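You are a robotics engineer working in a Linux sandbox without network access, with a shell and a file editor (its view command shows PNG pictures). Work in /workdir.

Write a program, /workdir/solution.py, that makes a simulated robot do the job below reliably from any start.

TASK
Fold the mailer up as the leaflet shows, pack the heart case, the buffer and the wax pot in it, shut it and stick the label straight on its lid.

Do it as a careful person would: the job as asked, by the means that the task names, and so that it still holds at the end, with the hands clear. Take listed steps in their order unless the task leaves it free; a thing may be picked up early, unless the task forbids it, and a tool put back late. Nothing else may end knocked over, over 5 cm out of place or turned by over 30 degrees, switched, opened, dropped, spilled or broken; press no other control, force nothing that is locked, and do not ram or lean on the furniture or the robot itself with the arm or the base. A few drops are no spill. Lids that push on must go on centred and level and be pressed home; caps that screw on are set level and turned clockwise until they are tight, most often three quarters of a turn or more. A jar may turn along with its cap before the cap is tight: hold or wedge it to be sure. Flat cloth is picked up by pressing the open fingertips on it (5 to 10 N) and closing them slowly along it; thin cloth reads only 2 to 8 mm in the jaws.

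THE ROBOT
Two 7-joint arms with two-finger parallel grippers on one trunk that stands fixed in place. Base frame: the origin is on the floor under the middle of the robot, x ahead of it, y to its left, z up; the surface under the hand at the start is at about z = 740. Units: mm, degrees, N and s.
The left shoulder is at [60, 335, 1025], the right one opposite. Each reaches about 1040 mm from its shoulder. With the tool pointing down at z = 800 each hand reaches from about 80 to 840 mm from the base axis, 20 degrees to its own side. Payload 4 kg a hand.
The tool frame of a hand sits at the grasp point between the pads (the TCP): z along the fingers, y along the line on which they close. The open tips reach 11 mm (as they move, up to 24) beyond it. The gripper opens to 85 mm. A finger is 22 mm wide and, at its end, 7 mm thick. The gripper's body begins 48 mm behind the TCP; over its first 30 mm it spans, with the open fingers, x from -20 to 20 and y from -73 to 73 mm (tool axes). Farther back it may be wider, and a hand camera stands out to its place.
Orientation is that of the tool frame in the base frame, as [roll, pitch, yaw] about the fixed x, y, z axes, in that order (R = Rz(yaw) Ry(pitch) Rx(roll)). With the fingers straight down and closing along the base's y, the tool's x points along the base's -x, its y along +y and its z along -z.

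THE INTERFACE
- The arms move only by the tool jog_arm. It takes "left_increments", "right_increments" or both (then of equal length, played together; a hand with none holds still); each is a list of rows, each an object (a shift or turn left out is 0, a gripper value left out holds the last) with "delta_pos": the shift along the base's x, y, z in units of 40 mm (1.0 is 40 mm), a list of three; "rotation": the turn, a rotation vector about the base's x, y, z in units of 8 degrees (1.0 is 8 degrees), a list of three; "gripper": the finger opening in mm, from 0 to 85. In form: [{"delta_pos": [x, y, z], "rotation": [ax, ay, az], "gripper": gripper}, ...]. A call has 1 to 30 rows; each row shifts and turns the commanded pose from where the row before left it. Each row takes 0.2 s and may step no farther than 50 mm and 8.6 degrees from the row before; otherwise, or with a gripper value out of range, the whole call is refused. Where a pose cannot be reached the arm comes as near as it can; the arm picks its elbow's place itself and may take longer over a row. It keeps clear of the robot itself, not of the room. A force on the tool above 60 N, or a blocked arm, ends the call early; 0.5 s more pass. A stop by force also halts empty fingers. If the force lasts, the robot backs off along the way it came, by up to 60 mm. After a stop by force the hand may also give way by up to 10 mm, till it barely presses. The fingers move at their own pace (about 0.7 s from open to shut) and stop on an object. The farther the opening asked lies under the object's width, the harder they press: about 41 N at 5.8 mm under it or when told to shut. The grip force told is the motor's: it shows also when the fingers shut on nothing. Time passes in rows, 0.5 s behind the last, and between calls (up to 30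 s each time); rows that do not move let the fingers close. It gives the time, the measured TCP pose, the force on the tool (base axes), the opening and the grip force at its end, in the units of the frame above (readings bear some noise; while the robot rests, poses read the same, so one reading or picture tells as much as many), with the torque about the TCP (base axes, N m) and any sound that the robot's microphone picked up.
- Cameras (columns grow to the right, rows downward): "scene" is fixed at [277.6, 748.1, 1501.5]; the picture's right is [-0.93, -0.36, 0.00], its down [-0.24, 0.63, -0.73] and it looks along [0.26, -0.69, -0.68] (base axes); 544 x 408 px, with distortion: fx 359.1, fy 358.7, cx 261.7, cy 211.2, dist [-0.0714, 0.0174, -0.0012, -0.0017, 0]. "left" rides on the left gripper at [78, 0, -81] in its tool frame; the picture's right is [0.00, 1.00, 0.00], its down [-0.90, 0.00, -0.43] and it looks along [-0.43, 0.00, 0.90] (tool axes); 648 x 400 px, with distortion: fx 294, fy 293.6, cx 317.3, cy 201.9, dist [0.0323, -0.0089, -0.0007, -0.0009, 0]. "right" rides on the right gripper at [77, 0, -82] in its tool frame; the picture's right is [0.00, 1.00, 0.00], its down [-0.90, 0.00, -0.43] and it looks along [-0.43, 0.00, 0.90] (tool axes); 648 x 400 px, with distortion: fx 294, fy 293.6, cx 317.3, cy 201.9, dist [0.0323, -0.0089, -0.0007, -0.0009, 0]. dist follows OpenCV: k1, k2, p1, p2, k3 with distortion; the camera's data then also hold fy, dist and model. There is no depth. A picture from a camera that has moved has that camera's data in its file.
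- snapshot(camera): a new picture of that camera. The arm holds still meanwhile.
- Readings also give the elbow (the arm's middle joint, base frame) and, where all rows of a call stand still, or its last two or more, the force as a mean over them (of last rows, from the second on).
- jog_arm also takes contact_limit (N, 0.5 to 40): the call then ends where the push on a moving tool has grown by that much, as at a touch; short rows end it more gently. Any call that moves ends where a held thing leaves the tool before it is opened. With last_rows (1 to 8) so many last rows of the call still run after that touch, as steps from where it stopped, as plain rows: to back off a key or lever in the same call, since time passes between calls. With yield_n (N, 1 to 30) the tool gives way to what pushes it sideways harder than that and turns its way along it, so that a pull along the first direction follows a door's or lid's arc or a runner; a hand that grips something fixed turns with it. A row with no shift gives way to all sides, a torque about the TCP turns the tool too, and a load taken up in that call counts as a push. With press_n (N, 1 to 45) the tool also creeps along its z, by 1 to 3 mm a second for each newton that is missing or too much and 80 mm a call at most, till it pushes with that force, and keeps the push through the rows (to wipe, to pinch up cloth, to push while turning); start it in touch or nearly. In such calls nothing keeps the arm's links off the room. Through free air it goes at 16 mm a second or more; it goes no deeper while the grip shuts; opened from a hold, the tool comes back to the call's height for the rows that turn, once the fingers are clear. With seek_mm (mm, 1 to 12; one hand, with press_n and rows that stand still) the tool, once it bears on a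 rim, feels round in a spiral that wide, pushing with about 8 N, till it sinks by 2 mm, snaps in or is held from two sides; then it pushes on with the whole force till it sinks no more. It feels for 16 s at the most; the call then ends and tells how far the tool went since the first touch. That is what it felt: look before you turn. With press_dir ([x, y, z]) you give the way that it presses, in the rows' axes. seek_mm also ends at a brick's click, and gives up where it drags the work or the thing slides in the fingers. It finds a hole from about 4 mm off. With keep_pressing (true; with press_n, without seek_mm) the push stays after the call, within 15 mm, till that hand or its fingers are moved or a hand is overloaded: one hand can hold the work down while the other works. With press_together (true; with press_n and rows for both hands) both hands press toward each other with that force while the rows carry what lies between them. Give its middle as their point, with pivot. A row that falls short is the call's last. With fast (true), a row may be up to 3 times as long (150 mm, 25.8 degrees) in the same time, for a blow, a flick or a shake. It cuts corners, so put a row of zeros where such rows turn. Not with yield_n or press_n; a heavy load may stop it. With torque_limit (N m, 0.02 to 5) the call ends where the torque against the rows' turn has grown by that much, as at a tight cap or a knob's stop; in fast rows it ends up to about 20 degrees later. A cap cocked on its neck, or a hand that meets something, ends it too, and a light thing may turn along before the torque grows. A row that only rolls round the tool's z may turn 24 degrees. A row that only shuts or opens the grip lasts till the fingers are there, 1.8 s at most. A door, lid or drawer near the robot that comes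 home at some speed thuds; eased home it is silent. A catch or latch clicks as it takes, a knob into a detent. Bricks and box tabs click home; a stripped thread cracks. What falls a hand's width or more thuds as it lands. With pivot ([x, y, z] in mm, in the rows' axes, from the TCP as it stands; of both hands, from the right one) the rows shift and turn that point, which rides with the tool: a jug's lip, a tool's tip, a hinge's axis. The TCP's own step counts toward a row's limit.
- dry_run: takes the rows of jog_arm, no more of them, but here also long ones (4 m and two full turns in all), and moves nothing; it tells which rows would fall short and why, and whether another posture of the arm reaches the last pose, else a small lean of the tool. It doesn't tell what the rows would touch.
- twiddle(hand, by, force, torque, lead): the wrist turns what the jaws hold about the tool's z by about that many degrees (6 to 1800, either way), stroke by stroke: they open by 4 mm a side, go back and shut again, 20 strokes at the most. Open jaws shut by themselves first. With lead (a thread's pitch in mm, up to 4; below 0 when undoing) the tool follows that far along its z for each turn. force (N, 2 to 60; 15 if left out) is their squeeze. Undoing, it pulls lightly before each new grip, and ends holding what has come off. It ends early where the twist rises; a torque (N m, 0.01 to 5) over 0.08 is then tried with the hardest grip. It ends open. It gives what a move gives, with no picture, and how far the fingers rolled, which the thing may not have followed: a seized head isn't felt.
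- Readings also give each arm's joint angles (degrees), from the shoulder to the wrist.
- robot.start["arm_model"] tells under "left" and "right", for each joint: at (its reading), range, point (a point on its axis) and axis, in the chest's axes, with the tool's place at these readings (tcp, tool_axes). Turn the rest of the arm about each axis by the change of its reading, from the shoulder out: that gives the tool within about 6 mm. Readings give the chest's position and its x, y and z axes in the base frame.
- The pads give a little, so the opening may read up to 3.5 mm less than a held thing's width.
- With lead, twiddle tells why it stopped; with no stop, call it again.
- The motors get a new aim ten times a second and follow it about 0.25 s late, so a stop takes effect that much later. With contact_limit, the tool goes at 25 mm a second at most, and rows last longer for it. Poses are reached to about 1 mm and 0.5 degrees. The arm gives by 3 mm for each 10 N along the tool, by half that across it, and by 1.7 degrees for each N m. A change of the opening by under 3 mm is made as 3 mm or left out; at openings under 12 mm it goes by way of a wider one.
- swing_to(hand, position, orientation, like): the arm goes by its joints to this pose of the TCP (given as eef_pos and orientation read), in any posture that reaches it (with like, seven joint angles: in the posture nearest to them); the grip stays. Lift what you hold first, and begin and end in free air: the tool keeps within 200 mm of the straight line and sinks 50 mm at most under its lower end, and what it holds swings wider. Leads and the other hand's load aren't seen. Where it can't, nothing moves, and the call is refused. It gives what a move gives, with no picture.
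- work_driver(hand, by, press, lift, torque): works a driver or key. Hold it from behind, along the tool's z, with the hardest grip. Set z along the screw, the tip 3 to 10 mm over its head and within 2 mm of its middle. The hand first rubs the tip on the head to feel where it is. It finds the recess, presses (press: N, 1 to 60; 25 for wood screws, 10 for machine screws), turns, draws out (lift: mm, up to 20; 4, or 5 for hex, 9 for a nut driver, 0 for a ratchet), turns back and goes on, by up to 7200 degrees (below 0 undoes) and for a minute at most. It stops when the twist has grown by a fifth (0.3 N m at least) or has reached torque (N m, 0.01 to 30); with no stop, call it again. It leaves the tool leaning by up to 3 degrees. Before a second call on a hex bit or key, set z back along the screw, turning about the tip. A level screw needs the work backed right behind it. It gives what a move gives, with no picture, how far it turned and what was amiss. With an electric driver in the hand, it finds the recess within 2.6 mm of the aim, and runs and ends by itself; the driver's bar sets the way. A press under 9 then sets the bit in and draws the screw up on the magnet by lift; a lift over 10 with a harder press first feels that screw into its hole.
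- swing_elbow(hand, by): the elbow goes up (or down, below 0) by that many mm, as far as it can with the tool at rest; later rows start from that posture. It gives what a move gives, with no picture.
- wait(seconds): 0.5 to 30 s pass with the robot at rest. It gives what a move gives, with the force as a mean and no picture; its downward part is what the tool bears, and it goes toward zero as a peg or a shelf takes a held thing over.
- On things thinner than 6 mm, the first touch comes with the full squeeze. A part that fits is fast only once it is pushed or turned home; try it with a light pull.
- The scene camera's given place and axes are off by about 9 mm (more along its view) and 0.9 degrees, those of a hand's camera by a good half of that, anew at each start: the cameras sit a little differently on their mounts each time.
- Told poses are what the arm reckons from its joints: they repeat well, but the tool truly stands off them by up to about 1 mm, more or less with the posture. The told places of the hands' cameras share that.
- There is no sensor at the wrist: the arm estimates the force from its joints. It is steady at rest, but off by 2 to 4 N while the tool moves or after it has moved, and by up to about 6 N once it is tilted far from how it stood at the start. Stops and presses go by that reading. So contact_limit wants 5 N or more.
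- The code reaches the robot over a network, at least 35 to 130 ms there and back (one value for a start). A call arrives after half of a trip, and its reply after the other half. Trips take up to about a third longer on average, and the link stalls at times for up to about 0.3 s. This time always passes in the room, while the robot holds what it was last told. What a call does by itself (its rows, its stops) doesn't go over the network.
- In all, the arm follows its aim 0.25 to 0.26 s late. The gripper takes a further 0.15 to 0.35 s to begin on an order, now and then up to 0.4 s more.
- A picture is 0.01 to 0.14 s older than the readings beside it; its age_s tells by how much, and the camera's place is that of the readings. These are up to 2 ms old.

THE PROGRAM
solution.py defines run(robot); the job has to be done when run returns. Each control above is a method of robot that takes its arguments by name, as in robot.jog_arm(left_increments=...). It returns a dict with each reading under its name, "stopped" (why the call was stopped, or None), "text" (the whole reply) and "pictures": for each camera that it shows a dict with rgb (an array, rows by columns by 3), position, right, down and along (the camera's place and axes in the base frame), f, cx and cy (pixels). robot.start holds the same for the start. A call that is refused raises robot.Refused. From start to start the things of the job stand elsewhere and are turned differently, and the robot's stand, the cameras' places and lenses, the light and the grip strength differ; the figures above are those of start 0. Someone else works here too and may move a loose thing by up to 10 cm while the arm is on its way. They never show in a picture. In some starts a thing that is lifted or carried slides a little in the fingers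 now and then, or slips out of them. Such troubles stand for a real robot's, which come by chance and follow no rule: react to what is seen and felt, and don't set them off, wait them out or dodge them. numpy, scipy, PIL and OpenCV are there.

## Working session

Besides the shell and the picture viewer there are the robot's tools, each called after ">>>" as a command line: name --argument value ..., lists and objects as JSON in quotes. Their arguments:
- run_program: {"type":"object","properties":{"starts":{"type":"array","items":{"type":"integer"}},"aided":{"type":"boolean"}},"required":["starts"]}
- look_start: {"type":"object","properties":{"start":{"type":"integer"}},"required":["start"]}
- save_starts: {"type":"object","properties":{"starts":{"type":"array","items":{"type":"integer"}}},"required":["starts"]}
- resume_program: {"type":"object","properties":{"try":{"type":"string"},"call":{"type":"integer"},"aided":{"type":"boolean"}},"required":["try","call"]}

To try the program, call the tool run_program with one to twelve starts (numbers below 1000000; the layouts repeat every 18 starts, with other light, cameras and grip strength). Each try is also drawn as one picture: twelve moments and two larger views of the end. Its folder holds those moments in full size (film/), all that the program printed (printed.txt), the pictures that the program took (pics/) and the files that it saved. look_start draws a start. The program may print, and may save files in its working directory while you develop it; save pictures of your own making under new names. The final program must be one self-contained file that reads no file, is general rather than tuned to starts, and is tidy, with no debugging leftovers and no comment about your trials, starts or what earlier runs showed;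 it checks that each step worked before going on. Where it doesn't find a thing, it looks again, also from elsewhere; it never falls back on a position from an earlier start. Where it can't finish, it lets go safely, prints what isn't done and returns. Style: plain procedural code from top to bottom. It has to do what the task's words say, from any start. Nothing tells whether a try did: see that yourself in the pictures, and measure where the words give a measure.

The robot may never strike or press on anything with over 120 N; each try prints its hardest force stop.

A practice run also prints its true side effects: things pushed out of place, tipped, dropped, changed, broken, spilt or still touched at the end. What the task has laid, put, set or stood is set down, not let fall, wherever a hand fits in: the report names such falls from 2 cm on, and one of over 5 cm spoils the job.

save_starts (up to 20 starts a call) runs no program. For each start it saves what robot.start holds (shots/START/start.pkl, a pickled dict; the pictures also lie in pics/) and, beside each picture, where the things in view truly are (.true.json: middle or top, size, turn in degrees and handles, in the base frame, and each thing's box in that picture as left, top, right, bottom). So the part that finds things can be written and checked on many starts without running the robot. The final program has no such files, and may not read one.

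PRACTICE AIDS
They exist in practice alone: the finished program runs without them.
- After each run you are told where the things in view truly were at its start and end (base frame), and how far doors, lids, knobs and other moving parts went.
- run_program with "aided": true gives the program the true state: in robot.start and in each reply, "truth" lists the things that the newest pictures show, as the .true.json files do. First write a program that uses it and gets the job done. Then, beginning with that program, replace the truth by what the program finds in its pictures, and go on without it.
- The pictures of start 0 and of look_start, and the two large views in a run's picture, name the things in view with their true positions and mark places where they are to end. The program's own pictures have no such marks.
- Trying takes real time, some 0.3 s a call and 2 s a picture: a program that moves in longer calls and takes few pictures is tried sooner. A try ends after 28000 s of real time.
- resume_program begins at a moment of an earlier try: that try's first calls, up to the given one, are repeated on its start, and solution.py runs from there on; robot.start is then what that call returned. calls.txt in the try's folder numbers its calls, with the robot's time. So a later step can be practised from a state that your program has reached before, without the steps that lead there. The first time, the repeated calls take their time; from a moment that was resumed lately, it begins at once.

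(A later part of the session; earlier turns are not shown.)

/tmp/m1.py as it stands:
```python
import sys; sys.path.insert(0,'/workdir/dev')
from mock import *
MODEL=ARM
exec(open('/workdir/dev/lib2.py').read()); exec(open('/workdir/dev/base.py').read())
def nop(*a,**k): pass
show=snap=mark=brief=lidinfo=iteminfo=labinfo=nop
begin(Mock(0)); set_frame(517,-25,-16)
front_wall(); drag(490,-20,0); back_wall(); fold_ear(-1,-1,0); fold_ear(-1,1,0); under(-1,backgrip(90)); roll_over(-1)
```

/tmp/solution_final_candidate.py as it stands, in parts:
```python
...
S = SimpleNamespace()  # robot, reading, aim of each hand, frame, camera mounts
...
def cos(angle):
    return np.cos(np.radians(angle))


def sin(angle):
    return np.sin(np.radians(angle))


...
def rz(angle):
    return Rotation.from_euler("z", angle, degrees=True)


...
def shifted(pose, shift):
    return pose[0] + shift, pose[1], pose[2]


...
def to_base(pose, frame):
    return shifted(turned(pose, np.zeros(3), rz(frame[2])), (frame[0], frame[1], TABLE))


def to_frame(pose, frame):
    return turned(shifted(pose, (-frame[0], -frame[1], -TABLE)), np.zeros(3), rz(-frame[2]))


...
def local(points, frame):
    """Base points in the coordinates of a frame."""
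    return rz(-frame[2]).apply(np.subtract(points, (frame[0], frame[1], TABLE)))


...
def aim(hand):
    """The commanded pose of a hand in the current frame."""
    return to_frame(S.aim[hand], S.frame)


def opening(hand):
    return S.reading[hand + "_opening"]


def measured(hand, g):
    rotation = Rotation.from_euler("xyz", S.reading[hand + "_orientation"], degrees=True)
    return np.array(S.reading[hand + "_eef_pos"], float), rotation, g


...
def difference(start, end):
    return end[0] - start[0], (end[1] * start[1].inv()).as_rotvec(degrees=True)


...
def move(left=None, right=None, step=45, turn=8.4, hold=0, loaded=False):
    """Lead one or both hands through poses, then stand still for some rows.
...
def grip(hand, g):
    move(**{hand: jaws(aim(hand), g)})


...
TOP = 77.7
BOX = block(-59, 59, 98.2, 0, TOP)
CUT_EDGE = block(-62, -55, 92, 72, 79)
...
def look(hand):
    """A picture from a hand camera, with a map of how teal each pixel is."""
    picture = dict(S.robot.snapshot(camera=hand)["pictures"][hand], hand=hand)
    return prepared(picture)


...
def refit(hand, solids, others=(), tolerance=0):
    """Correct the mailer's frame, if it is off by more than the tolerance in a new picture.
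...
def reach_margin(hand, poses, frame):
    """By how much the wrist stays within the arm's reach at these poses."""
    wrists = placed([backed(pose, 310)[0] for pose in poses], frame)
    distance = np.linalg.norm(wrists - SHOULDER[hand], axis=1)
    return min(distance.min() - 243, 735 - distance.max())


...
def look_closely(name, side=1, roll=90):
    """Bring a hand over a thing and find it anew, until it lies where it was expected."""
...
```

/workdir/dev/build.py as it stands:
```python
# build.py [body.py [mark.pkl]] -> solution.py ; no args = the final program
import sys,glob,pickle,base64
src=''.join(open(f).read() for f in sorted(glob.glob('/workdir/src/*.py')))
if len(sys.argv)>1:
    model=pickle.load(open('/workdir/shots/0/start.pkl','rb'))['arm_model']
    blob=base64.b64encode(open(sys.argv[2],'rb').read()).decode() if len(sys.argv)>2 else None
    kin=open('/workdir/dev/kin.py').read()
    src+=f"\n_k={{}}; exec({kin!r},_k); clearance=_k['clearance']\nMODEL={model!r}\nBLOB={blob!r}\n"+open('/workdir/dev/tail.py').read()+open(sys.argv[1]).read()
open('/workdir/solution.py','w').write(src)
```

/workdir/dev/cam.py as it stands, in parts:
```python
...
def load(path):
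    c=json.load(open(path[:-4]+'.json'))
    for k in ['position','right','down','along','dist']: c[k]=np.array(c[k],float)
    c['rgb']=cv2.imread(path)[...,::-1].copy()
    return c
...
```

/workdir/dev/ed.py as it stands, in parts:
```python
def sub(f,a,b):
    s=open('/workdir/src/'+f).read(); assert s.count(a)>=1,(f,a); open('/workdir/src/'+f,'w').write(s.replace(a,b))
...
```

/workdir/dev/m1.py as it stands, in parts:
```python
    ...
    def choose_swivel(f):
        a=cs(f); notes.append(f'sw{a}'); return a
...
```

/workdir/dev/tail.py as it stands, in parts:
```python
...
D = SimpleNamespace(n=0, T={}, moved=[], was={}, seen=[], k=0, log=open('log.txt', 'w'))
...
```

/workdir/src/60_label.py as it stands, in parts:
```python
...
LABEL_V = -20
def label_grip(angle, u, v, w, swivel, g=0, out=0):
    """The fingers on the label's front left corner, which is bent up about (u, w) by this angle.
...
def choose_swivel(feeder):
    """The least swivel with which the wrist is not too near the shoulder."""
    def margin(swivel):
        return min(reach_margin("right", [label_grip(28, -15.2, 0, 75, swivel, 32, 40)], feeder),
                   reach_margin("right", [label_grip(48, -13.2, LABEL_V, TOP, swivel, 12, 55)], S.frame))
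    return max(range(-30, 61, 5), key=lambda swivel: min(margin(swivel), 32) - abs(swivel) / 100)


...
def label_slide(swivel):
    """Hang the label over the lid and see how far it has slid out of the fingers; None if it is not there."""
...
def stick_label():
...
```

```bash
cd /workdir && cat dev/m1.py; cat > /tmp/sw.py <<'E'
import glob,pickle,re
exec(''.join(open(f).read() for f in sorted(glob.glob('/workdir/src/*.py'))))
np.set_printoptions(suppress=True,linewidth=220)
seen=set()
for d in sorted(glob.glob('/workdir/runs/07[4678]_*')+glob.glob('/workdir/runs/092*'),reverse=True):
    m=glob.glob(d+'/mark_stick_label*.pkl')
    if not m: continue
    n=int(d.split('start')[1])
    if n%18 in seen and n%18!=14: continue
    seen.add(n%18)
    _,s=pickle.load(open(m[0],'rb')); vars(S).update(s)
    f=S.where['label']
    a=[reach_margin("right",[label_grip(28,-15.2,0,75,w,32,40)],f) for w in range(-30,61,10)]
    b=[reach_margin("right",[label_grip(48,-13.2,LABEL_V,TOP,w,12,55)],S.frame) for w in range(-30,61,10)]
    print(n,n%18,np.round(f),np.round(S.frame),np.int32(a),np.int32(b),choose_swivel(f))
E
python /tmp/sw.py
```

```text
# whole job on the kinematic mock with the true places
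import sys,time; sys.path.insert(0,'/workdir/dev')
exec(open('/workdir/dev/vis.py').read())
import mock,io,contextlib,kin
from layouts import things
from multiprocessing import Pool
def truef(t,n): return (*t['centre'][:2],t['yaw']+(90 if n in('label','mailer') else 0))
def holds_card(h): return True
_d=double_side_wall
def double_side_wall(s): _d(s); return True
def holds(n): return True
def refit(*a,**k): return True
CALLS=[0]
def packed():
    move(left=at(8, 0, 135, ry(-7), 85)); CALLS[0]+=1
    k=CALLS[0]%4
    return {'heart case':np.array([(-41,-75 if k==1 else -64),(49,-10)]),'buffer':np.array([(-45,-5),(-8,74 if k==2 else 60)]),'wax pot':np.array([(2,5),(52,74 if k==3 else 55)])}
def is_card(rgb): return np.zeros(3)
def sample(*a): return 0
def project(*a): return np.zeros(3)
def look(h): return {'rgb':0}
def trial(s):
    global find,search_blank,fit_card,clutter,draw_aside,choose_place,choose_swivel
    T=things(s); W={n:truef(T[n],n) for n in [*SOLID,'mailer']}; notes=[]
    find=lambda p,n,base=0: S.where[n] if n=='label' and n in getattr(S,'where',{}) else W[n]
    S.where={}; CALLS[0]=0
    search_blank=lambda p: W['mailer']
    fit_card=lambda *a,**k: SimpleNamespace(frame=W['mailer'],mounts=S.mount,share=1,score=1)
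    ymax=max(W[n][1] for n in THINGS)+130
    clutter=lambda p: np.array([(x,ymax) for x in range(200,1000,10)])
    da,cp,cs=ORIG
    def draw_aside(n,p):
        notes.append(f'{n[0]}{np.int32(W[n][:2]).tolist()}>{np.int32(p).tolist()}'.replace(' ','')); W[n]=(*p,W[n][2]); return da(n,p)
    def choose_place():
        t=time.time(); p=cp(); notes.append(f'{np.int32(W["mailer"]).tolist()}>{np.int32(p).tolist()}'.replace(' ','')); return p
    def choose_swivel(f):
        a=cs(f); notes.append(f'sw{a}'); return a
    M=mock.Mock(s,len(sys.argv)>2); out=io.StringIO()
    with contextlib.redirect_stdout(out): run(M)
    if len(sys.argv)>2: print("\n".join(l for l in out.getvalue().split("\n") if re.match(sys.argv[2],l)),flush=True); return s,notes,M.t,[]
    L=[l for l in out.getvalue().strip().split('\n') if not l.startswith(('The mailer','['))]
    for k,h in enumerate(HANDS):
        fl=[w for w,st in M.hist if st[h][3][5]<-12]
        if fl: notes.append(f'flip{h[0]}@{fl[0]}')
    return s,notes,M.t,[l if l.startswith(('Stop','swing')) else l.split()[0]+' '+' '.join(w for w in l.split()[2:] if w.startswith(('ERR','gap'))).replace('gap','g')+('L' if 'ERR' in l.split(' r[')[0] else 'R' if 'ERR' in l else '') for l in L]
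ORIG=draw_aside,choose_place,choose_swivel
if __name__=='__main__':
    for s,notes,t,L in Pool(2).imap(trial,eval(sys.argv[1])): print(s,*notes,f't{t:.0f}','ok' if not L else f'\n    {len(L)}: '+'; '.join(L[:6]))
125 17 [ 666. -147.  -24.] [446. 148.   4.] [ 73 136 201 226 167 114  75  54  58  85] [ 46 108 172 236 193 136  87  53  41  54] 0
124 16 [ 701. -363.   10.] [518.  18.   4.] [ 79  45  34  48  80 128 184 245 184 122] [157 218 213 154 102  60  34  30  48  86] 0
123 15 [ 735. -352.    8.] [511. -22.   1.] [124  88  71  78 103 144 197 235 174 112] [180 241 189 130  76  33   5   1  21  60] 0
122 14 [ 370. -425.   -0.] [448. 109.   4.] [-102 -156 -189 -165 -112  -56    0   56  109  160] [ 86 147 211 216 155 100  54  25  19  39] 60
121 13 [ 560. -302.   29.] [455. 109.  -3.] [ -95 -112  -89  -39   18   80  143  205  226  169] [ 48 109 173 239 188 128  74  32  12  19] 15
120 12 [ 566. -284.   17.] [424. 109.  -0.] [-15 -65 -92 -84 -48   5  65 128 190 240] [ 69 130 194 231 168 107  53  12  -5   3] 25
119 11 [ 781. -227.  -27.] [522. 121.   8.] [ 34  98 161 221 217 175 148 142 156 190] [ 79 139 200 232 179 134 104  92 101 130] 0
118 10 [ 731. -431.  -16.] [485. -47.   5.] [234 178 130  98  83  90 118 162 216 215] [230 201 141  83  32  -6 -25 -19   9  55] 0
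117 9 [ 613. -333.  -14.] [458.   4.  -4.] [180 117  57   7 -28 -38 -18  22  77 138] [146 207 221 156  94  36 -11 -41 -43 -16] -10
58 4 [ 660. -321.   -1.] [426.   5.  -0.] [132  77  33   8   5  28  70 124 184 244] [169 230 198 133  71  13 -34 -63 -61 -30] -10
41 5 [ 627. -341.   38.] [437.  31.   2.] [-52 -21  29  89 152 215 214 154  97  44] [151 212 215 151  90  34 -11 -37 -36  -7] 0
26 8 [ 744. -374.  -26.] [508.  -9.   5.] [155 218 214 163 122  98  96 116 154 204] [187 244 184 126  75  34  12  12  35  76] 0
20 2 [ 597. -393.  -15.] [478.  20.  -4.] [130  69  13 -30 -52 -44  -9  41 100 163] [123 184 243 179 117  61  13 -15 -19   4] -15
36 0 [ 689. -385.   24.] [513.  -5.   4.] [ 12  16  46  93 148 209 220 158  97  39] [177 238 193 135  83  41  17  15  36  76] 0
32 14 [ 370. -425.   -0.] [452. 112.   5.] [-103 -157 -189 -164 -112  -55    1   56  110  161] [ 86 148 211 216 156 101  57  29  25  46] 55
21 3 [ 655. -420.   20.] [507.  -9.   1.] [-16 -13  15  64 120 181 244 185 125  67] [165 226 203 143  87  41   9   0  15  52] 0
19 1 [ 621. -314.   30.] [498.  57.   0.] [-52 -52 -22  27  84 146 209 220 160 103] [104 166 229 200 141  88  47  24  26  51] 5
25 7 [ 676. -444.  -13.] [496. -35.   4.] [160 105  61  35  30  49  88 140 198 231] [211 220 160 102  50  10 -11  -8  17  60] 0
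24 6 [ 739. -330.   30.] [508.  33.   4.] [ 56  64  94 141 195 236 174 112  51  -6] [143 204 225 166 111  66  35  26  40  74] 0
```

```bash
cd /workdir && python - <<'E'
exec(open('dev/ed.py').read())
sub('src/60_label.py',"max(range(-30, 61, 5), key=lambda swivel: min(margin(swivel), 32) - abs(swivel) / 100)","max(range(-30, 51, 5), key=lambda swivel: min(margin(swivel), 32) - abs(swivel) / 3)")
E
cat dev/ed.py; grep -n "range(-30" src/60_label.py; python /tmp/sw.py | awk '{print $1,$2,$NF}' | tr '\n' ';'
cat dev/t2.py > /tmp/body.py; cat >> /tmp/body.py <<'E'
def rest():
    stick_label()
E
python dev/build.py /tmp/body.py runs/092_start122/mark_stick_label16.pkl; grep MARK runs/092_start122/log.txt | tail -3
```

```text
def sub(f,a,b):
    s=open('/workdir/src/'+f).read(); assert s.count(a)>=1,(f,a); open('/workdir/src/'+f,'w').write(s.replace(a,b))
def cut(f,a,b,new):
    s=open('/workdir/src/'+f).read(); i=s.index(a); j=s.index(b,i+1) if b else len(s); open('/workdir/src/'+f,'w').write(s[:i]+new+s[j:])
21:    return max(range(-30, 61, 5), key=lambda swivel: min(margin(swivel), 32) - abs(swivel) / 100)
125 17 0;124 16 0;123 15 0;122 14 60;121 13 15;120 12 25;119 11 0;118 10 0;117 9 -10;58 4 -10;41 5 0;26 8 0;20 2 -15;36 0 0;32 14 55;21 3 0;19 1 5;25 7 0;24 6 0;MARK tuck_in15 192
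MARK stick_label16 206
MARK label_slide17 214Traceback (most recent call last):
  File "<stdin>", line 2, in <module>
  File "<string>", line 2, in sub
FileNotFoundError: [Errno 2] No such file or directory: '/workdir/src/src/60_label.py'
```

```bash
cd /workdir && python - <<'E'
exec(open('dev/ed.py').read())
sub('60_label.py',"max(range(-30, 61, 5), key=lambda swivel: min(margin(swivel), 32) - abs(swivel) / 100)","max(range(-30, 51, 5), key=lambda swivel: min(margin(swivel), 32) - abs(swivel) / 3)")
E
python /tmp/sw.py | awk '{print $1,$2,$NF}' | tr '\n' ';'
python dev/build.py /tmp/body.py runs/092_start122/mark_stick_label16.pkl
```

```text
125 17 0;124 16 0;123 15 0;122 14 35;121 13 15;120 12 25;119 11 0;118 10 0;117 9 -5;58 4 -10;41 5 0;26 8 0;20 2 -15;36 0 0;32 14 35;21 3 0;19 1 5;25 7 0;24 6 0;
```

>>> resume_program --try "092_start122" --call 206 --aided true

```text
start 122: the program crashed; ended at 407 s after 7 calls; force stops 0; side effects: none; picture: runs/094_start122/film.png
truly, at the start (base frame, mm): mailer middle [467.0, 4.0, 741.0], turned -124.0 degrees; heart case middle [407.0, 350.0, 748.0], turned -125.0 degrees; mailer inside top [470.0, 2.0, 743.0], turned -124.0 degrees; buffer middle [324.0, 171.0, 748.0], turned -177.0 degrees; wax pot middle [527.0, 344.0, 748.0], turned 81.0 degrees; label middle [370.0, -426.0, 815.0], turned -90.0 degrees; mailer back wall middle [548.0, -49.0, 741.0], turned to -0.0 degrees (shut 90.0, open 0.0); mailer right back ear middle [479.0, -150.0, 741.0], turned to 0.0 degrees (shut 90.0, open 0.0); mailer lid middle [627.0, -102.0, 741.0], turned to -0.0 degrees (shut 90.0, open 0.0); mailer right lid wing middle [563.0, -197.0, 741.0], turned to 0.0 degrees (shut 90.0, open 0.0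); brass hook middle [577.0, 565.0, 774.0], turned -90.0 degrees; mailer right outer wall middle [392.0, -109.0, 741.0], turned to -0.0 degrees (shut 90.0, open 0.0); mailer left inner wall middle [587.0, 185.0, 741.0], turned to 0.0 degrees (shut 90.0, open 0.0); mailer left back ear middle [613.0, 53.0, 741.0], turned to 0.0 degrees (shut 90.0, open 0.0); brass upright middle [595.0, 620.0, 847.0], turned -90.0 degrees; mailer left lid wing middle [690.0, -6.0, 741.0], turned to 0.0 degrees (shut 90.0, open 0.0)
truly, at the end (base frame, mm): mailer middle [449.0, 109.0, 741.0], turned -86.0 degrees; heart case middle [457.0, 70.0, 751.0], turned -175.0 degrees; mailer inside top [453.0, 109.0, 743.0], turned -86.0 degrees; wax pot middle [476.0, 136.0, 751.0], turned 58.0 degrees; label middle [367.0, -423.0, 815.0], turned -92.0 degrees; label feeder middle [405.0, -424.0, 777.0], turned -92.0 degrees; mailer left wall top middle [442.0, 204.0, 816.0], turned to 93.4 degrees (shut 90.0, open 0.0); mailer left lid wing middle [445.0, 191.0, 787.0], turned to 99.8 degrees (shut 90.0, open 0.0); mailer left outer wall middle [442.0, 207.0, 779.0], turned to 89.7 degrees (shut 90.0, open 0.0); mailer left back ear middle [474.0, 206.0, 777.0], turned to 89.5 degrees (shut 90.0, open 0.0); mailer left inner wall middle [443.0, 200.0, 779.0], turned to 86.0 degrees (shut 90.0, open 0.0); mailer left front ear middle [410.0, 201.0, 778.0], turned to 89.5 degrees (shut 90.0, open 0.0); mailer lid middle [449.0, 109.0, 814.0], turned to 91.3 degrees (shut 90.0, open 0.0); mailer back wall middle [507.0, 113.0, 779.0], turned to 91.0 degrees (shut 90.0, open 0.0); mailer tuck flap middle [393.0, 105.0, 778.0], turned to 88.4 degrees (shut 90.0, open 0.0); mailer front wall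 middle [390.0, 105.0, 779.0], turned to 89.3 degrees (shut 90.0, open 0.0)
truly, parts that move: mailer back wall turns from 90 (shut) to 0 (open) degrees: -0 at the start, -0 to 91 on the way, 91 at the end; mailer right back ear turns from 90 (shut) to 0 (open) degrees: 0 at the start, -1.1 to 157.7 on the way, 89.5 at the end; mailer lid turns from 90 (shut) to 0 (open) degrees: -0 at the start, -2.8 to 91.4 on the way, 91.3 at the end; mailer right lid wing turns from 90 (shut) to 0 (open) degrees: 0 at the start, -0.2 to 172 on the way, 99.8 at the end; mailer right outer wall turns from 90 (shut) to 0 (open) degrees: -0 at the start, -0 to 90.4 on the way, 89.6 at the end; mailer left inner wall turns from 90 (shut) to 0 (open) degrees: 0 at the start, 0 to 109.7 on the way, 86 at the end; mailer left back ear turns from 90 (shut) to 0 (open) degrees: 0 at the start, -0.1 to 156 on the way, 89.5 at the end; mailer left lid wing turns from 90 (shut) to 0 (open) degrees: 0 at the start, -0.3 to 172 on the way, 99.8 at the end
Traceback (most recent call last):
  File "solution.py", line 1445, in run
    if BLOB: restore(robot,BLOB); rest()
                                  ~~~~^^
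  File "solution.py", line 1448, in rest
    stick_label()
    ~~~~~~~~~~~^^
  File "solution.py", line 1422, in g
    D.k+=1; mark(f'{name}{D.k}'); return f(*a,**k)
                                         ~^^^^^^^^
  File "solution.py", line 1324, in stick_label
    lay_label(*take_label())
               ~~~~~~~~~~^^
  File "solution.py", line 1314, in take_label
    peel_label(swivel)
    ~~~~~~~~~~^^^^^^^^
  File "solution.py", line 1267, in peel_label
    move(right=arc + [pose(68, 15, 130), pose(60, 15, 200)], step=8, loaded=True)
    ~~~~^^^^^^^^^^^^^^^^^^^^^^^^^^^^^^^^^^^^^^^^^^^^^^^^^^^^^^^^^^^^^^^^^^^^^^^^^
  File "solution.py", line 169, in move
    raise Trouble(stopped)
<run_path>.Trouble: stopped in row 5 (right hand): the held thing left the tool; the commanded pose is now the measured one
```

```bash
cd /workdir && cut -c1-260 runs/094_start122/log.txt; echo; grep -A22 "MARK stick_label" runs/092_start122/log.txt | cut -c1-260; echo;  grep -A22 "MARK stick_label" runs/092_start120/log.txt | cut -c1-260
```

```text
MARK stick_label1 206
#207 t397 look_closely: L[24.1,148.5,199.4] g85.2 F[0,-2,1] R[-115.6,-528.0,204.3] g85.2 F[0,-1,1] |[449,109,741]4/0 bw=91 lbe=90 lfe=90 liw=86 llw=100 low=90 lwt=93 lid=91 tf=88
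   J [-35,25,-30,107,-22,55,46][200,436,1407] [-65,18,-60,114,18,58,116][103,-444,1428]
#208 pic right look_closely
   find label [ 368.6 -426.2   -0.4] ([370.0, -426.0, 815.0], -90.0, 0)
   choose_swivel 35
#209 t400 peel_label: R[-185.4,-484.8,90.2] g31.9 F[1,-4,2] |[449,109,741]4/0 
   J [-35,25,-30,107,-22,55,46][200,436,1407] [-133,84,-61,141,26,26,168][-233,-628,1071]
#210 t402 peel_label: R[-145.6,-487.4,82.8] g31.9 F[-1,-4,1] |[449,109,741]4/0 
   J [-35,25,-30,107,-22,55,46][200,436,1407] [-125,88,-63,140,37,19,153][-190,-668,1045]
#211 t403 peel_label: R[-144.5,-487.2,83.9] g0.5 F[1,-4,5] |[449,109,741]4/0  l[-116,-528,82]-94/0
   J [-35,25,-30,107,-22,55,46][200,436,1407] [-125,88,-63,140,37,19,154][-190,-668,1044]
#212 t405 peel_label: R[-134.9,-488.3,92.3] g0.5 F[0,-2,4] |[449,109,741]4/0  l[-116,-528,89]-94/0
   J [-35,25,-30,107,-22,55,46][200,436,1408] [-97,54,-67,130,16,32,121][12,-663,1278]
#213 t407 peel_label: R[-118.6,-489.9,122.9] g0.0 F[-3,-2,2] |[449,109,741]4/0  l[-119,-525,75]-96/0
   J [-35,25,-30,107,-22,55,46][200,436,1407] [-96,51,-71,127,11,36,121][15,-648,1297]
   !! stopped in row 5 (right hand): the held thing left the tool; the commanded pose is now the measured one

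MARK stick_label16 206
#207 t398 look_closely: R[-115.0,-528.3,203.6] g85.2 F[0,0,1] |[449,109,741]4/0 
   J [-35,25,-30,107,-22,55,46][200,436,1407] [-65,18,-59,114,18,58,116][104,-444,1428]
#208 pic right look_closely
   find label [ 369.1 -426.4   -0.4] ([370.0, -426.0, 815.0], -90.0, 0)
   choose_swivel 60
#209 t401 peel_label: R[-187.8,-481.2,91.5] g31.9 F[-3,-7,2] |[449,109,741]4/0 
   J [-35,25,-30,107,-22,55,46][200,436,1407] [-121,99,-71,120,27,59,160][-162,-682,964]
#210 t402 peel_label: R[-147.3,-484.7,83.3] g31.9 F[-2,-6,0] |[449,109,741]4/0 
   J [-35,25,-30,107,-22,55,46][200,436,1407] [-114,100,-72,117,27,55,159][-120,-704,956]
#211 t404 peel_label: R[-146.5,-484.3,84.8] g0.5 F[0,-7,4] |[449,109,741]4/0  l[-116,-528,82]-94/0
   J [-35,25,-30,107,-22,55,46][200,436,1407] [-114,100,-72,117,27,55,159][-120,-704,956]
#212 t406 peel_label: R[-136.1,-485.4,94.8] g0.5 F[1,-3,4] |[449,109,741]4/0  l[-116,-528,89]-94/0
   J [-35,25,-30,107,-22,55,46][200,436,1407] [-97,78,-68,112,15,58,128][3,-737,1114]
#213 t410 peel_label: R[-109.4,-488.0,217.8] g0.5 F[1,-6,-1] |[449,109,741]4/0  l[-96,-528,178]-94/67
   J [-35,25,-30,107,-22,55,46][200,436,1407] [-99,70,-82,110,6,63,126][-13,-717,1172]
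#214 pic left refit
   fit [448.2 108.9   4.3] 0.66 (449.0, 109.0, 4.0)
   fit [449.2 109.3   3.8] 0.93 (449.0, 109.0, 4.0)
MARK label_slide17 214
#215 t414 label_slide: L[60.6,121.4,149.6] g85.2 F[1,-1,0] R[9.6,21.6,191.6] g0.5 F[-1,-5,2] |[449,109,741]4/0  l[26,-18,150]-90/67
   J [-35,40,-27,105,-35,52,34][275,490,1349] [-16,64,-70,120,-6,-18,110][419,-440,1216]
#216 pic left label_slide

MARK stick_label13 189
#190 t405 look_closely: R[114.1,-394.8,200.6] g85.2 F[2,0,2] |[426,111,741]0/0 bw=91
   J [-36,25,-31,107,-21,57,49][198,437,1408] [-26,27,-45,101,27,50,112][223,-418,1403]
#191 pic right look_closely
   find label [ 566.1 -284.1   16.5] ([567.0, -284.0, 815.0], -74.0, 0)
   choose_swivel 25
#192 t408 peel_label: R[63.5,-377.0,88.5] g32.0 F[1,2,1] |[426,111,741]0/0 
   J [-36,25,-31,107,-21,57,49][198,437,1408] [-76,78,-59,140,22,-19,153][153,-731,1115]
#193 t410 peel_label: R[101.8,-365.9,81.3] g32.0 F[1,2,2] |[426,111,741]0/0 
   J [-36,25,-31,107,-21,57,49][198,437,1408] [-70,79,-60,135,21,-19,151][195,-719,1111]
#194 t412 peel_label: R[100.1,-366.4,84.5] g0.4 F[-4,-1,8] |[426,111,741]0/0  l[145,-393,82]-74/0
   J [-36,25,-31,107,-21,57,49][198,437,1408] [-70,79,-60,135,21,-19,151][191,-720,1113]
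#195 t414 peel_label: R[110.5,-362.8,92.8] g0.4 F[-2,0,6] |[426,111,741]0/0  l[148,-393,89]-74/0
   J [-36,25,-31,107,-21,57,49][198,437,1408] [-43,44,-45,110,-6,28,125][268,-531,1330]
#196 t418 peel_label: R[137.4,-354.8,214.6] g0.4 F[2,1,1] |[426,111,741]0/0  l[159,-389,183]-79/66
   J [-36,25,-31,107,-21,57,49][199,437,1407] [-50,34,-56,105,-11,36,126][201,-513,1377]
#197 pic left refit
   fit [425.5 110.7   0.2] 0.65 (426.0, 111.0, 0.0)
   fit [425.5 110.7   0.2] 0.66 (426.0, 111.0, 0.0)
MARK label_slide14 197
#198 t423 label_slide: L[60.6,119.7,150.3] g85.2 F[0,0,-1] R[13.0,18.6,187.0] g0.4 F[2,0,4] |[426,111,741]0/0  l[27,-21,156]-96/63
   J [-35,40,-28,105,-34,54,36][276,489,1349] [76,25,26,115,9,3,33][109,-159,1406]
#199 pic left label_slide
```

View /workdir/runs/094_start122/film.png

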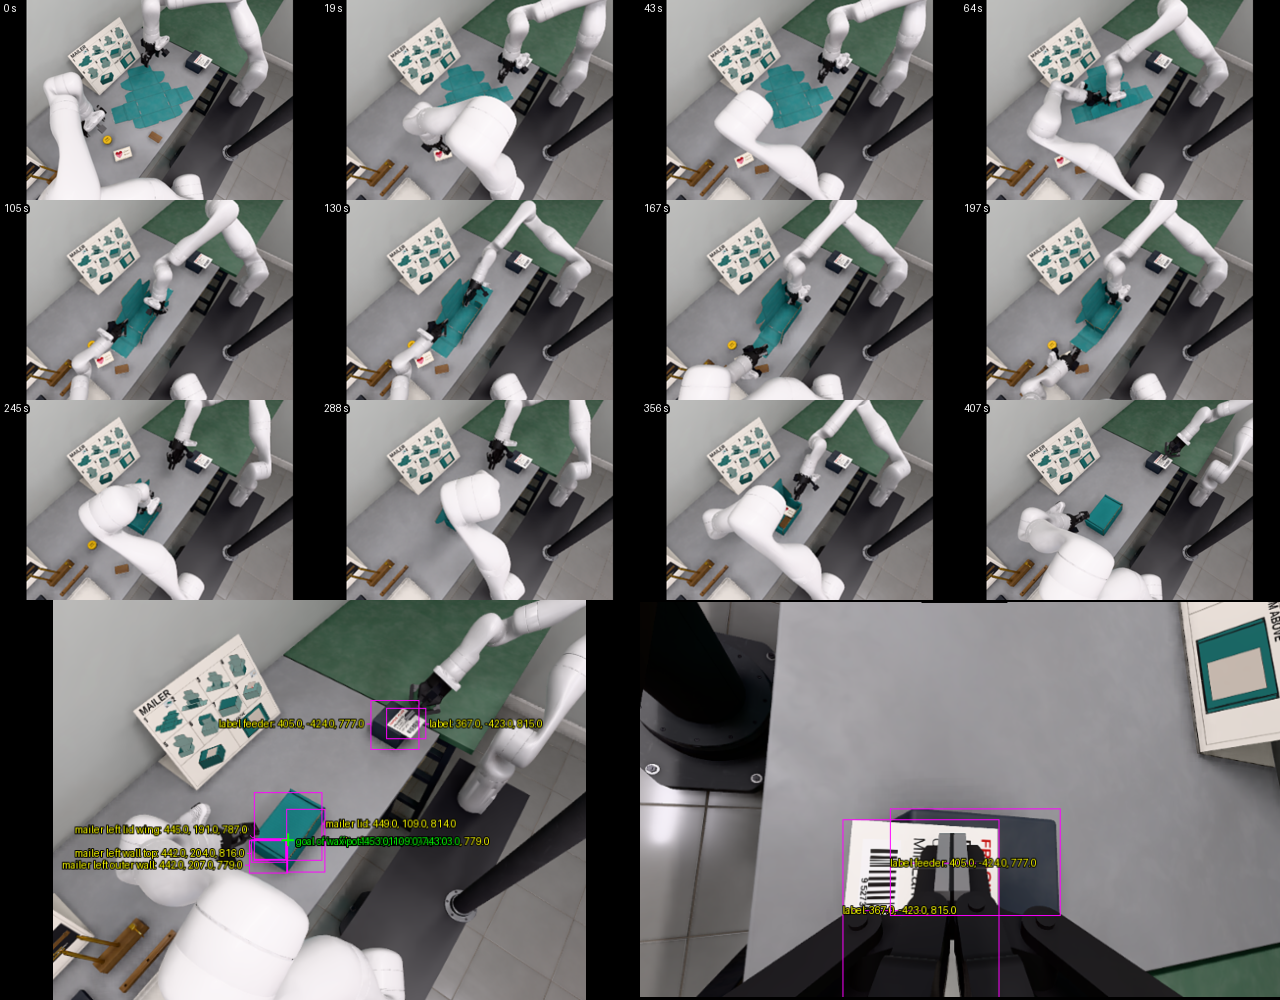

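```bash
cd /workdir && cat dev/t2.py > /tmp/body.py; cat >> /tmp/body.py <<'E'
def rest():
    look_closely("label", -1, 45)
    swivel=35
    def pose(angle, u=-15.2, w=75, g=0):
        return to_frame(to_base(label_grip(angle, u, 0, w, swivel, g), S.where["label"]), S.frame)
    def tell(tag):
        t=D.T['label']; f=D.T.get('label feeder')
        d,a=difference(S.aim['right'],measured('right',0))
        print(tag,np.round(local(t['centre'],S.where['label']),1),t['yaw'],t['tilt'],t.get('size'),f and (f['centre'],f['yaw']),'err',np.round(d,1),np.round(a,1),S.reading['right_wrist_force'],opening('right'),S.reading['right_finger_force'])
    ahead = rz(S.where["label"][2] - S.frame[2])
    before = shifted(pose(28, g=32), ahead.apply([-40, 0, 8]))
    above = shifted(pose(50, g=32), ahead.apply([-70, 0, 80]))
    move(right=[above, before]); tell('before')
    move(right=pose(28, g=32), step=15); tell('at'); look('right')
    grip("right", 0); tell('grip'); look('right')
    move(right=pose(68), turn=6, loaded=True); tell('68'); look('right')
    arc = [pose(68, 15.1 - 30.3 * cos(a), 75 + 30.3 * sin(a)) for a in (15, 30, 45, 60)]
    try:
        for p in arc + [pose(68, 15, 110),pose(68, 15, 120),pose(68, 15, 130), pose(60, 15, 200)]:
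            move(right=p, step=8, loaded=True); tell('arc'); look('right')
    except Trouble as t: print(t); tell('stop')
E
python dev/build.py /tmp/body.py runs/092_start122/mark_stick_label16.pkl
```

```text
(no output)
```

>>> resume_program --try "092_start122" --call 206 --aided true

```text
start 122: the program ran to its end; ended at 415 s after 25 calls; force stops 0; side effects: pk label is still touched; picture: runs/095_start122/film.png
truly, at the start (base frame, mm): mailer middle [467.0, 4.0, 741.0], turned -124.0 degrees; heart case middle [407.0, 350.0, 748.0], turned -125.0 degrees; mailer inside top [470.0, 2.0, 743.0], turned -124.0 degrees; buffer middle [324.0, 171.0, 748.0], turned -177.0 degrees; wax pot middle [527.0, 344.0, 748.0], turned 81.0 degrees; label middle [370.0, -426.0, 815.0], turned -90.0 degrees; mailer back wall middle [548.0, -49.0, 741.0], turned to -0.0 degrees (shut 90.0, open 0.0); mailer right back ear middle [479.0, -150.0, 741.0], turned to 0.0 degrees (shut 90.0, open 0.0); mailer lid middle [627.0, -102.0, 741.0], turned to -0.0 degrees (shut 90.0, open 0.0); mailer right lid wing middle [563.0, -197.0, 741.0], turned to 0.0 degrees (shut 90.0, open 0.0); brass hook middle [577.0, 565.0, 774.0], turned -90.0 degrees; mailer right outer wall middle [392.0, -109.0, 741.0], turned to -0.0 degrees (shut 90.0, open 0.0); mailer left inner wall middle [587.0, 185.0, 741.0], turned to 0.0 degrees (shut 90.0, open 0.0); mailer left back ear middle [613.0, 53.0, 741.0], turned to 0.0 degrees (shut 90.0, open 0.0); brass upright middle [595.0, 620.0, 847.0], turned -90.0 degrees; mailer left lid wing middle [690.0, -6.0, 741.0], turned to 0.0 degrees (shut 90.0, open 0.0)
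truly, at the end (base frame, mm): label middle [387.0, -428.0, 924.0], turned -95.0 degrees; mailer left wall top middle [442.0, 204.0, 816.0], turned to 93.4 degrees (shut 90.0, open 0.0); mailer left lid wing middle [445.0, 191.0, 787.0], turned to 99.8 degrees (shut 90.0, open 0.0); mailer left outer wall middle [442.0, 207.0, 779.0], turned to 89.7 degrees (shut 90.0, open 0.0); mailer left inner wall middle [443.0, 200.0, 779.0], turned to 86.0 degrees (shut 90.0, open 0.0); label feeder middle [407.0, -426.0, 777.0], turned -90.0 degrees; mailer lid middle [449.0, 109.0, 814.0], turned to 91.3 degrees (shut 90.0, open 0.0); mailer back wall middle [507.0, 113.0, 779.0], turned to 91.0 degrees (shut 90.0, open 0.0); mailer tuck flap middle [393.0, 105.0, 778.0], turned to 88.4 degrees (shut 90.0, open 0.0); mailer front wall middle [390.0, 105.0, 779.0], turned to 89.3 degrees (shut 90.0, open 0.0); mailer right wall top middle [455.0, 14.0, 817.0], turned to 90.3 degrees (shut 90.0, open 0.0); mailer right inner wall middle [455.0, 18.0, 780.0], turned to 89.2 degrees (shut 90.0, open 0.0); mailer right outer wall middle [456.0, 10.0, 779.0], turned to 89.6 degrees (shut 90.0, open 0.0); brass hook middle [577.0, 565.0, 774.0], turned -90.0 degrees; oak cross bar middle [515.0, 600.0, 748.0], turned -90.0 degrees; brass upright middle [593.0, 625.0, 847.0], turned -91.0 degrees
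truly, parts that move: mailer back wall turns from 90 (shut) to 0 (open) degrees: -0 at the start, -0 to 91 on the way, 91 at the end; mailer right back ear turns from 90 (shut) to 0 (open) degrees: 0 at the start, 0 to 0 on the way, 0 at the end; mailer lid turns from 90 (shut) to 0 (open) degrees: -0 at the start, -0 to 91.3 on the way, 91.3 at the end; mailer right lid wing turns from 90 (shut) to 0 (open) degrees: 0 at the start, 0 to 99.8 on the way, 99.8 at the end; mailer right outer wall turns from 90 (shut) to 0 (open) degrees: -0 at the start, -0 to 89.6 on the way, 89.6 at the end; mailer left inner wall turns from 90 (shut) to 0 (open) degrees: 0 at the start, 0 to 86 on the way, 86 at the end; mailer left back ear turns from 90 (shut) to 0 (open) degrees: 0 at the start, 0 to 0 on the way, 0 at the end; mailer left lid wing turns from 90 (shut) to 0 (open) degrees: 0 at the start, 0 to 99.8 on the way, 99.8 at the end
before [ 0.4  0.5 75. ] -90.0 0 [100.0, 91.0, 0.0] ([407.0, -426.0, 777.0], -90.0) err [ 0.1  0.2 -0.9] [ 0.1 -0.1 -0.2] [0.3, -4.3, 2.8] 31.9 0.0
at [ 0.4  0.5 75. ] -90.0 0 [100.0, 91.0, 0.0] ([407.0, -426.0, 777.0], -90.0) err [ 0.9 -0.3 -1.5] [-0.   0.4 -0.1] [-0.9, -4.2, 0.6] 31.9 0.0
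grip [ 0.4  0.5 82. ] -90.0 0 [100.0, 91.0, 0.0] ([407.0, -426.0, 777.0], -90.0) err [ 1.   0.  -0.1] [-0.1 -0.  -0.1] [0.7, -5.4, 4.9] 0.5 36.4
68 [ 0.4  0.5 89. ] -90.0 0 [100.0, 91.0, 0.0] ([407.0, -426.0, 777.0], -90.0) err [ 0.8  0.2 -1. ] [-0.  -0.   0.1] [0.2, -2.5, 2.5] 0.5 36.0
arc [ 0.4  0.5 92. ] -90.0 10 [100.0, 91.0, 0.0] ([407.0, -426.0, 777.0], -90.0) err [-0.2 -0.2 -1.1] [-0.2  0.4  0.2] [-2.0, -3.3, 2.3] 0.5 36.7
arc [ 3.4 -0.5 96. ] -91.0 18 [100.0, 91.0, 0.0] ([407.0, -426.0, 777.0], -90.0) err [ 0.5 -0.1 -1.4] [-0.1  0.2  0.1] [-3.3, -2.2, 2.4] 0.5 35.9
arc [ 8.4 -0.4 99. ] -91.0 24 [100.0, 91.0, 0.0] ([407.0, -426.0, 777.0], -90.0) err [ 0.6 -0.5 -1.6] [-0.1  0.2  0.1] [-2.5, -4.3, 1.3] 0.5 36.3
arc [ 13.4  -0.4 102. ] -91.0 29 [100.0, 91.0, 0.0] ([407.0, -426.0, 777.0], -90.0) err [ 0.5  0.2 -0.8] [-0.1  0.2  0.1] [-2.8, -4.6, 1.7] 0.5 36.0
arc [ 27.4  -0.3 106. ] -92.0 38 [100.0, 91.0, 0.0] ([407.0, -426.0, 777.0], -90.0) err [ 0.2 -0.2 -1. ] [-0.1  0.2  0.1] [-0.9, -4.4, 0.5] 0.5 36.0
arc [ 24.4  -0.3 111. ] -92.0 49 [100.0, 91.0, 0.0] ([407.0, -426.0, 777.0], -90.0) err [ 0.2 -0.1 -1.6] [-0.1  0.2  0. ] [-0.3, -4.4, 0.4] 0.5 35.7
arc [ 21.4  -0.3 116. ] -93.0 66 [100.0, 91.0, 0.0] ([407.0, -426.0, 777.0], -90.0) err [ 0.  -0.  -1.6] [-0.1  0.2  0.1] [0.0, -5.1, -1.0] 0.5 36.2
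arc [ 17.4  -1.4 184. ] -95.0 66 [100.0, 91.0, 0.0] ([407.0, -426.0, 777.0], -90.0) err [ 0.3 -0.3 -1.7] [-0.3  0.3 -0. ] [0.5, -3.9, 1.0] 0.5 36.2
```

```bash
cd /workdir && python - <<'E'
exec(open('dev/ed.py').read())
sub('60_label.py',"move(right=pose(68), turn=6, loaded=True)","move(right=pose(68), turn=6)")
sub('60_label.py',"pose(60, 15, 200)], step=8, loaded=True)","pose(60, 15, 200)], step=8)")
E
cat dev/t2.py > /tmp/body.py; cat >> /tmp/body.py <<'E'
def rest():
    stick_label()
    print(open('log.txt').read()[:0])
E
python dev/build.py /tmp/body.py runs/092_start122/mark_stick_label16.pkl
```

```text
(no output)
```

>>> resume_program --try "092_start122" --call 206 --aided true

```text
start 122: the program ran to its end; ended at 460 s after 32 calls; force stops 0; side effects: none; picture: runs/096_start122/film.png
truly, at the start (base frame, mm): mailer middle [467.0, 4.0, 741.0], turned -124.0 degrees; heart case middle [407.0, 350.0, 748.0], turned -125.0 degrees; mailer inside top [470.0, 2.0, 743.0], turned -124.0 degrees; buffer middle [324.0, 171.0, 748.0], turned -177.0 degrees; wax pot middle [527.0, 344.0, 748.0], turned 81.0 degrees; label middle [370.0, -426.0, 815.0], turned -90.0 degrees; mailer back wall middle [548.0, -49.0, 741.0], turned to -0.0 degrees (shut 90.0, open 0.0); mailer right back ear middle [479.0, -150.0, 741.0], turned to 0.0 degrees (shut 90.0, open 0.0); mailer lid middle [627.0, -102.0, 741.0], turned to -0.0 degrees (shut 90.0, open 0.0); mailer right lid wing middle [563.0, -197.0, 741.0], turned to 0.0 degrees (shut 90.0, open 0.0); brass hook middle [577.0, 565.0, 774.0], turned -90.0 degrees; mailer right outer wall middle [392.0, -109.0, 741.0], turned to -0.0 degrees (shut 90.0, open 0.0); mailer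 left inner wall middle [587.0, 185.0, 741.0], turned to 0.0 degrees (shut 90.0, open 0.0); mailer left back ear middle [613.0, 53.0, 741.0], turned to 0.0 degrees (shut 90.0, open 0.0); brass upright middle [595.0, 620.0, 847.0], turned -90.0 degrees; mailer left lid wing middle [690.0, -6.0, 741.0], turned to 0.0 degrees (shut 90.0, open 0.0)
truly, at the end (base frame, mm): mailer middle [448.0, 110.0, 741.0], turned -86.0 degrees; label middle [450.0, 89.0, 816.0], turned -87.0 degrees; mailer right wall top middle [455.0, 15.0, 817.0], turned to 90.1 degrees (shut 90.0, open 0.0); mailer lid middle [449.0, 110.0, 814.0], turned to 91.5 degrees (shut 90.0, open 0.0); mailer left wall top middle [442.0, 205.0, 816.0], turned to 93.6 degrees (shut 90.0, open 0.0); mailer right lid wing middle [456.0, 28.0, 787.0], turned to 99.7 degrees (shut 90.0, open 0.0); mailer right front ear middle [422.0, 13.0, 778.0], turned to 89.5 degrees (shut 90.0, open 0.0); mailer right inner wall middle [454.0, 19.0, 780.0], turned to 89.3 degrees (shut 90.0, open 0.0); mailer right outer wall middle [455.0, 12.0, 779.0], turned to 89.6 degrees (shut 90.0, open 0.0); mailer front wall middle [389.0, 106.0, 779.0], turned to 89.4 degrees (shut 90.0, open 0.0); mailer left lid wing middle [445.0, 192.0, 787.0], turned to 99.7 degrees (shut 90.0, open 0.0); mailer tuck flap middle [392.0, 106.0, 778.0], turned to 88.2 degrees (shut 90.0, open 0.0); mailer left outer wall middle [442.0, 208.0, 779.0], turned to 89.7 degrees (shut 90.0, open 0.0); mailer left back ear middle [474.0, 207.0, 777.0], turned to 89.5 degrees (shut 90.0, open 0.0); mailer left inner wall middle [442.0, 201.0, 779.0], turned to 85.9 degrees (shut 90.0, open 0.0); mailer back wall middle [507.0, 114.0, 779.0], turned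 to 90.8 degrees (shut 90.0, open 0.0)
truly, parts that move: mailer back wall turns from 90 (shut) to 0 (open) degrees: -0 at the start, -0 to 91 on the way, 90.8 at the end; mailer right back ear turns from 90 (shut) to 0 (open) degrees: 0 at the start, 0 to 0 on the way, 0 at the end; mailer lid turns from 90 (shut) to 0 (open) degrees: -0 at the start, -0 to 91.5 on the way, 91.5 at the end; mailer right lid wing turns from 90 (shut) to 0 (open) degrees: 0 at the start, 0 to 99.8 on the way, 99.7 at the end; mailer right outer wall turns from 90 (shut) to 0 (open) degrees: -0 at the start, -0 to 89.6 on the way, 89.6 at the end; mailer left inner wall turns from 90 (shut) to 0 (open) degrees: 0 at the start, 0 to 86.1 on the way, 85.9 at the end; mailer left back ear turns from 90 (shut) to 0 (open) degrees: 0 at the start, 0 to 89.6 on the way, 89.5 at the end; mailer left lid wing turns from 90 (shut) to 0 (open) degrees: 0 at the start, 0 to 99.8 on the way, 99.7 at the end
```

```bash
cd /workdir && grep -v "^   J" runs/096_start122/log.txt | cut -c1-200 | head -60
```

```text
MARK stick_label1 206
#207 t398 look_closely: L[24.1,148.4,199.4] g85.2 F[0,0,1] R[-115.4,-528.6,203.8] g85.2 F[0,0,1] |[449,109,741]4/0 bw=91 fw=89 lfe=90 liw=86 llw=100 low=90 lwt=93 lid=91 riw=89 rlw=100 row=90 rwt=90 t
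#208 pic right look_closely
   find label [ 369.5 -426.2   -0.2] ([370.0, -426.0, 815.0], -90.0, 0)
   choose_swivel 35
#209 t400 peel_label: R[-185.5,-483.8,91.1] g31.9 F[0,-4,2] |[449,109,741]4/0 
#210 t402 peel_label: R[-144.8,-487.5,82.8] g31.9 F[-1,-4,1] |[449,109,741]4/0 
#211 t403 peel_label: R[-144.0,-487.0,83.8] g0.5 F[0,-5,4] |[449,109,741]4/0  l[-116,-528,82]-94/0
#212 t405 peel_label: R[-134.9,-487.7,91.8] g0.5 F[-2,-2,2] |[449,109,741]4/0  l[-116,-528,89]-94/0
#213 t410 peel_label: R[-107.2,-490.4,215.8] g0.5 F[-1,-3,1] |[449,109,741]4/0  l[-99,-532,186]-99/66
#214 pic left refit
   fit [448.  109.1   4.2] 0.74 (449.0, 109.0, 4.0)
   fit [448.1 109.1   4.3] 0.96 (449.0, 109.0, 4.0)
MARK label_slide2 214
#215 t414 label_slide: L[60.7,121.1,149.7] g85.2 F[1,-2,0] R[11.7,19.1,189.8] g0.5 F[-2,-4,3] |[449,109,741]4/0  l[25,-22,160]-96/65
#216 pic left label_slide
   label_slide -1.3
#217 t416 lay_label: L[10.6,71.7,91.7] g0.0 F[1,-2,1] R[11.1,19.1,162.9] g0.5 F[0,-4,2] |[449,109,741]4/0 lbe=90 l[26,-22,133]-96/62
#218 t417 lay_label: L[10.4,74.9,79.4] g0.0 F[2,-3,15] |[449,109,741]4/0 
#219 t421 lay_label: R[-27.1,19.4,90.6] g0.5 F[-1,-5,3] |[449,109,741]4/0  l[2,-22,87]-91/2
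#220 t423 lay_label: L[35.2,11.4,81.0] g0.0 F[0,-5,19] |[449,109,741]4/0 
#221 t425 lay_label: R[-29.3,16.8,91.8] g12.0 F[0,-4,2] |[449,109,741]4/0 
#222 t426 lay_label: R[-39.0,6.2,102.7] g12.0 F[0,-4,1] |[449,109,741]4/0  l[1,-21,77]-91/2
#223 t428 lay_label: R[-58.3,-13.8,124.0] g12.0 F[0,-4,1] |[449,109,741]4/0 
#224 t430 lay_label: L[10.6,75.0,79.2] g0.0 F[1,-3,17] |[449,109,741]4/0 
#225 t433 smooth_label: R[2.7,-19.7,88.4] g0.0 F[-2,-3,1] |[449,109,741]4/0 
#226 t435 smooth_label: R[2.5,-20.0,85.6] g0.0 F[-1,-3,0] |[449,109,741]4/0 
#227 t438 smooth_label: R[2.4,13.4,85.6] g0.0 F[-1,-1,0] |[449,109,741]4/0 
#228 t440 smooth_label: R[32.7,13.2,85.1] g0.0 F[-1,-2,-1] |[449,109,741]4/0 
#229 t443 smooth_label: R[33.1,-19.5,85.3] g0.0 F[-1,-2,0] |[449,109,741]4/0 
#230 t445 smooth_label: R[33.6,-53.2,86.1] g0.0 F[-1,-1,1] |[449,109,741]4/0 
#231 t447 smooth_label: R[2.8,-53.4,84.9] g0.0 F[-1,-1,0] |[449,109,741]4/0 
#232 t451 smooth_label: R[-27.2,13.0,85.9] g0.0 F[0,-3,0] |[449,109,741]4/0 
#233 t453 smooth_label: R[-26.9,-20.3,85.0] g0.0 F[0,-2,0] |[449,109,741]4/0 
#234 t455 smooth_label: R[-26.3,-53.2,85.2] g0.0 F[0,-3,1] |[449,109,741]4/0 
#235 t456 smooth_label: L[10.9,77.1,102.4] g0.0 F[1,-1,-2] R[0.9,-20.4,128.4] g0.0 F[-2,-2,1] |[449,109,741]4/0 
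#236 t458 smooth_label: L[20.7,150.7,199.4] g85.2 F[1,-2,0] |[449,109,741]4/0 
#237 t460 look_closely: R[-28.0,-46.5,197.5] g84.7 F[-1,-1,1] |[449,109,741]4/0 
#238 pic right look_closely
   find label [451.   90.4   3.4] ([450.0, 89.0, 816.0], -87.0, 2)
```

```bash
cd /workdir && tail -3 runs/094_start122/calls.txt | cut -c1-200; cat dev/t2.py > /tmp/body.py; cat >> /tmp/body.py <<'E'
def rest():
    S.aim={h:measured(h,g) for h,g in (('left',85),('right',0))}
    S.where['label']=(368.6,-426.2,-0.4); swivel=35
    def pose(angle, u=-15.2, w=75, g=0):
        return to_frame(to_base(label_grip(angle, u, 0, w, swivel, g), S.where["label"]), S.frame)
    move(right=[pose(68, 15, 130), pose(60, 15, 200)], step=8)
    refit("left", [BOX], [CUT_EDGE], tolerance=2)
    print(label_slide(swivel))
    stick_label()
E
python dev/build.py /tmp/body.py runs/092_start122/mark_stick_label16.pkl
```

```text
211 403.1 s jog_arm
212 405.1 s jog_arm
213 406.6 s jog_arm
```

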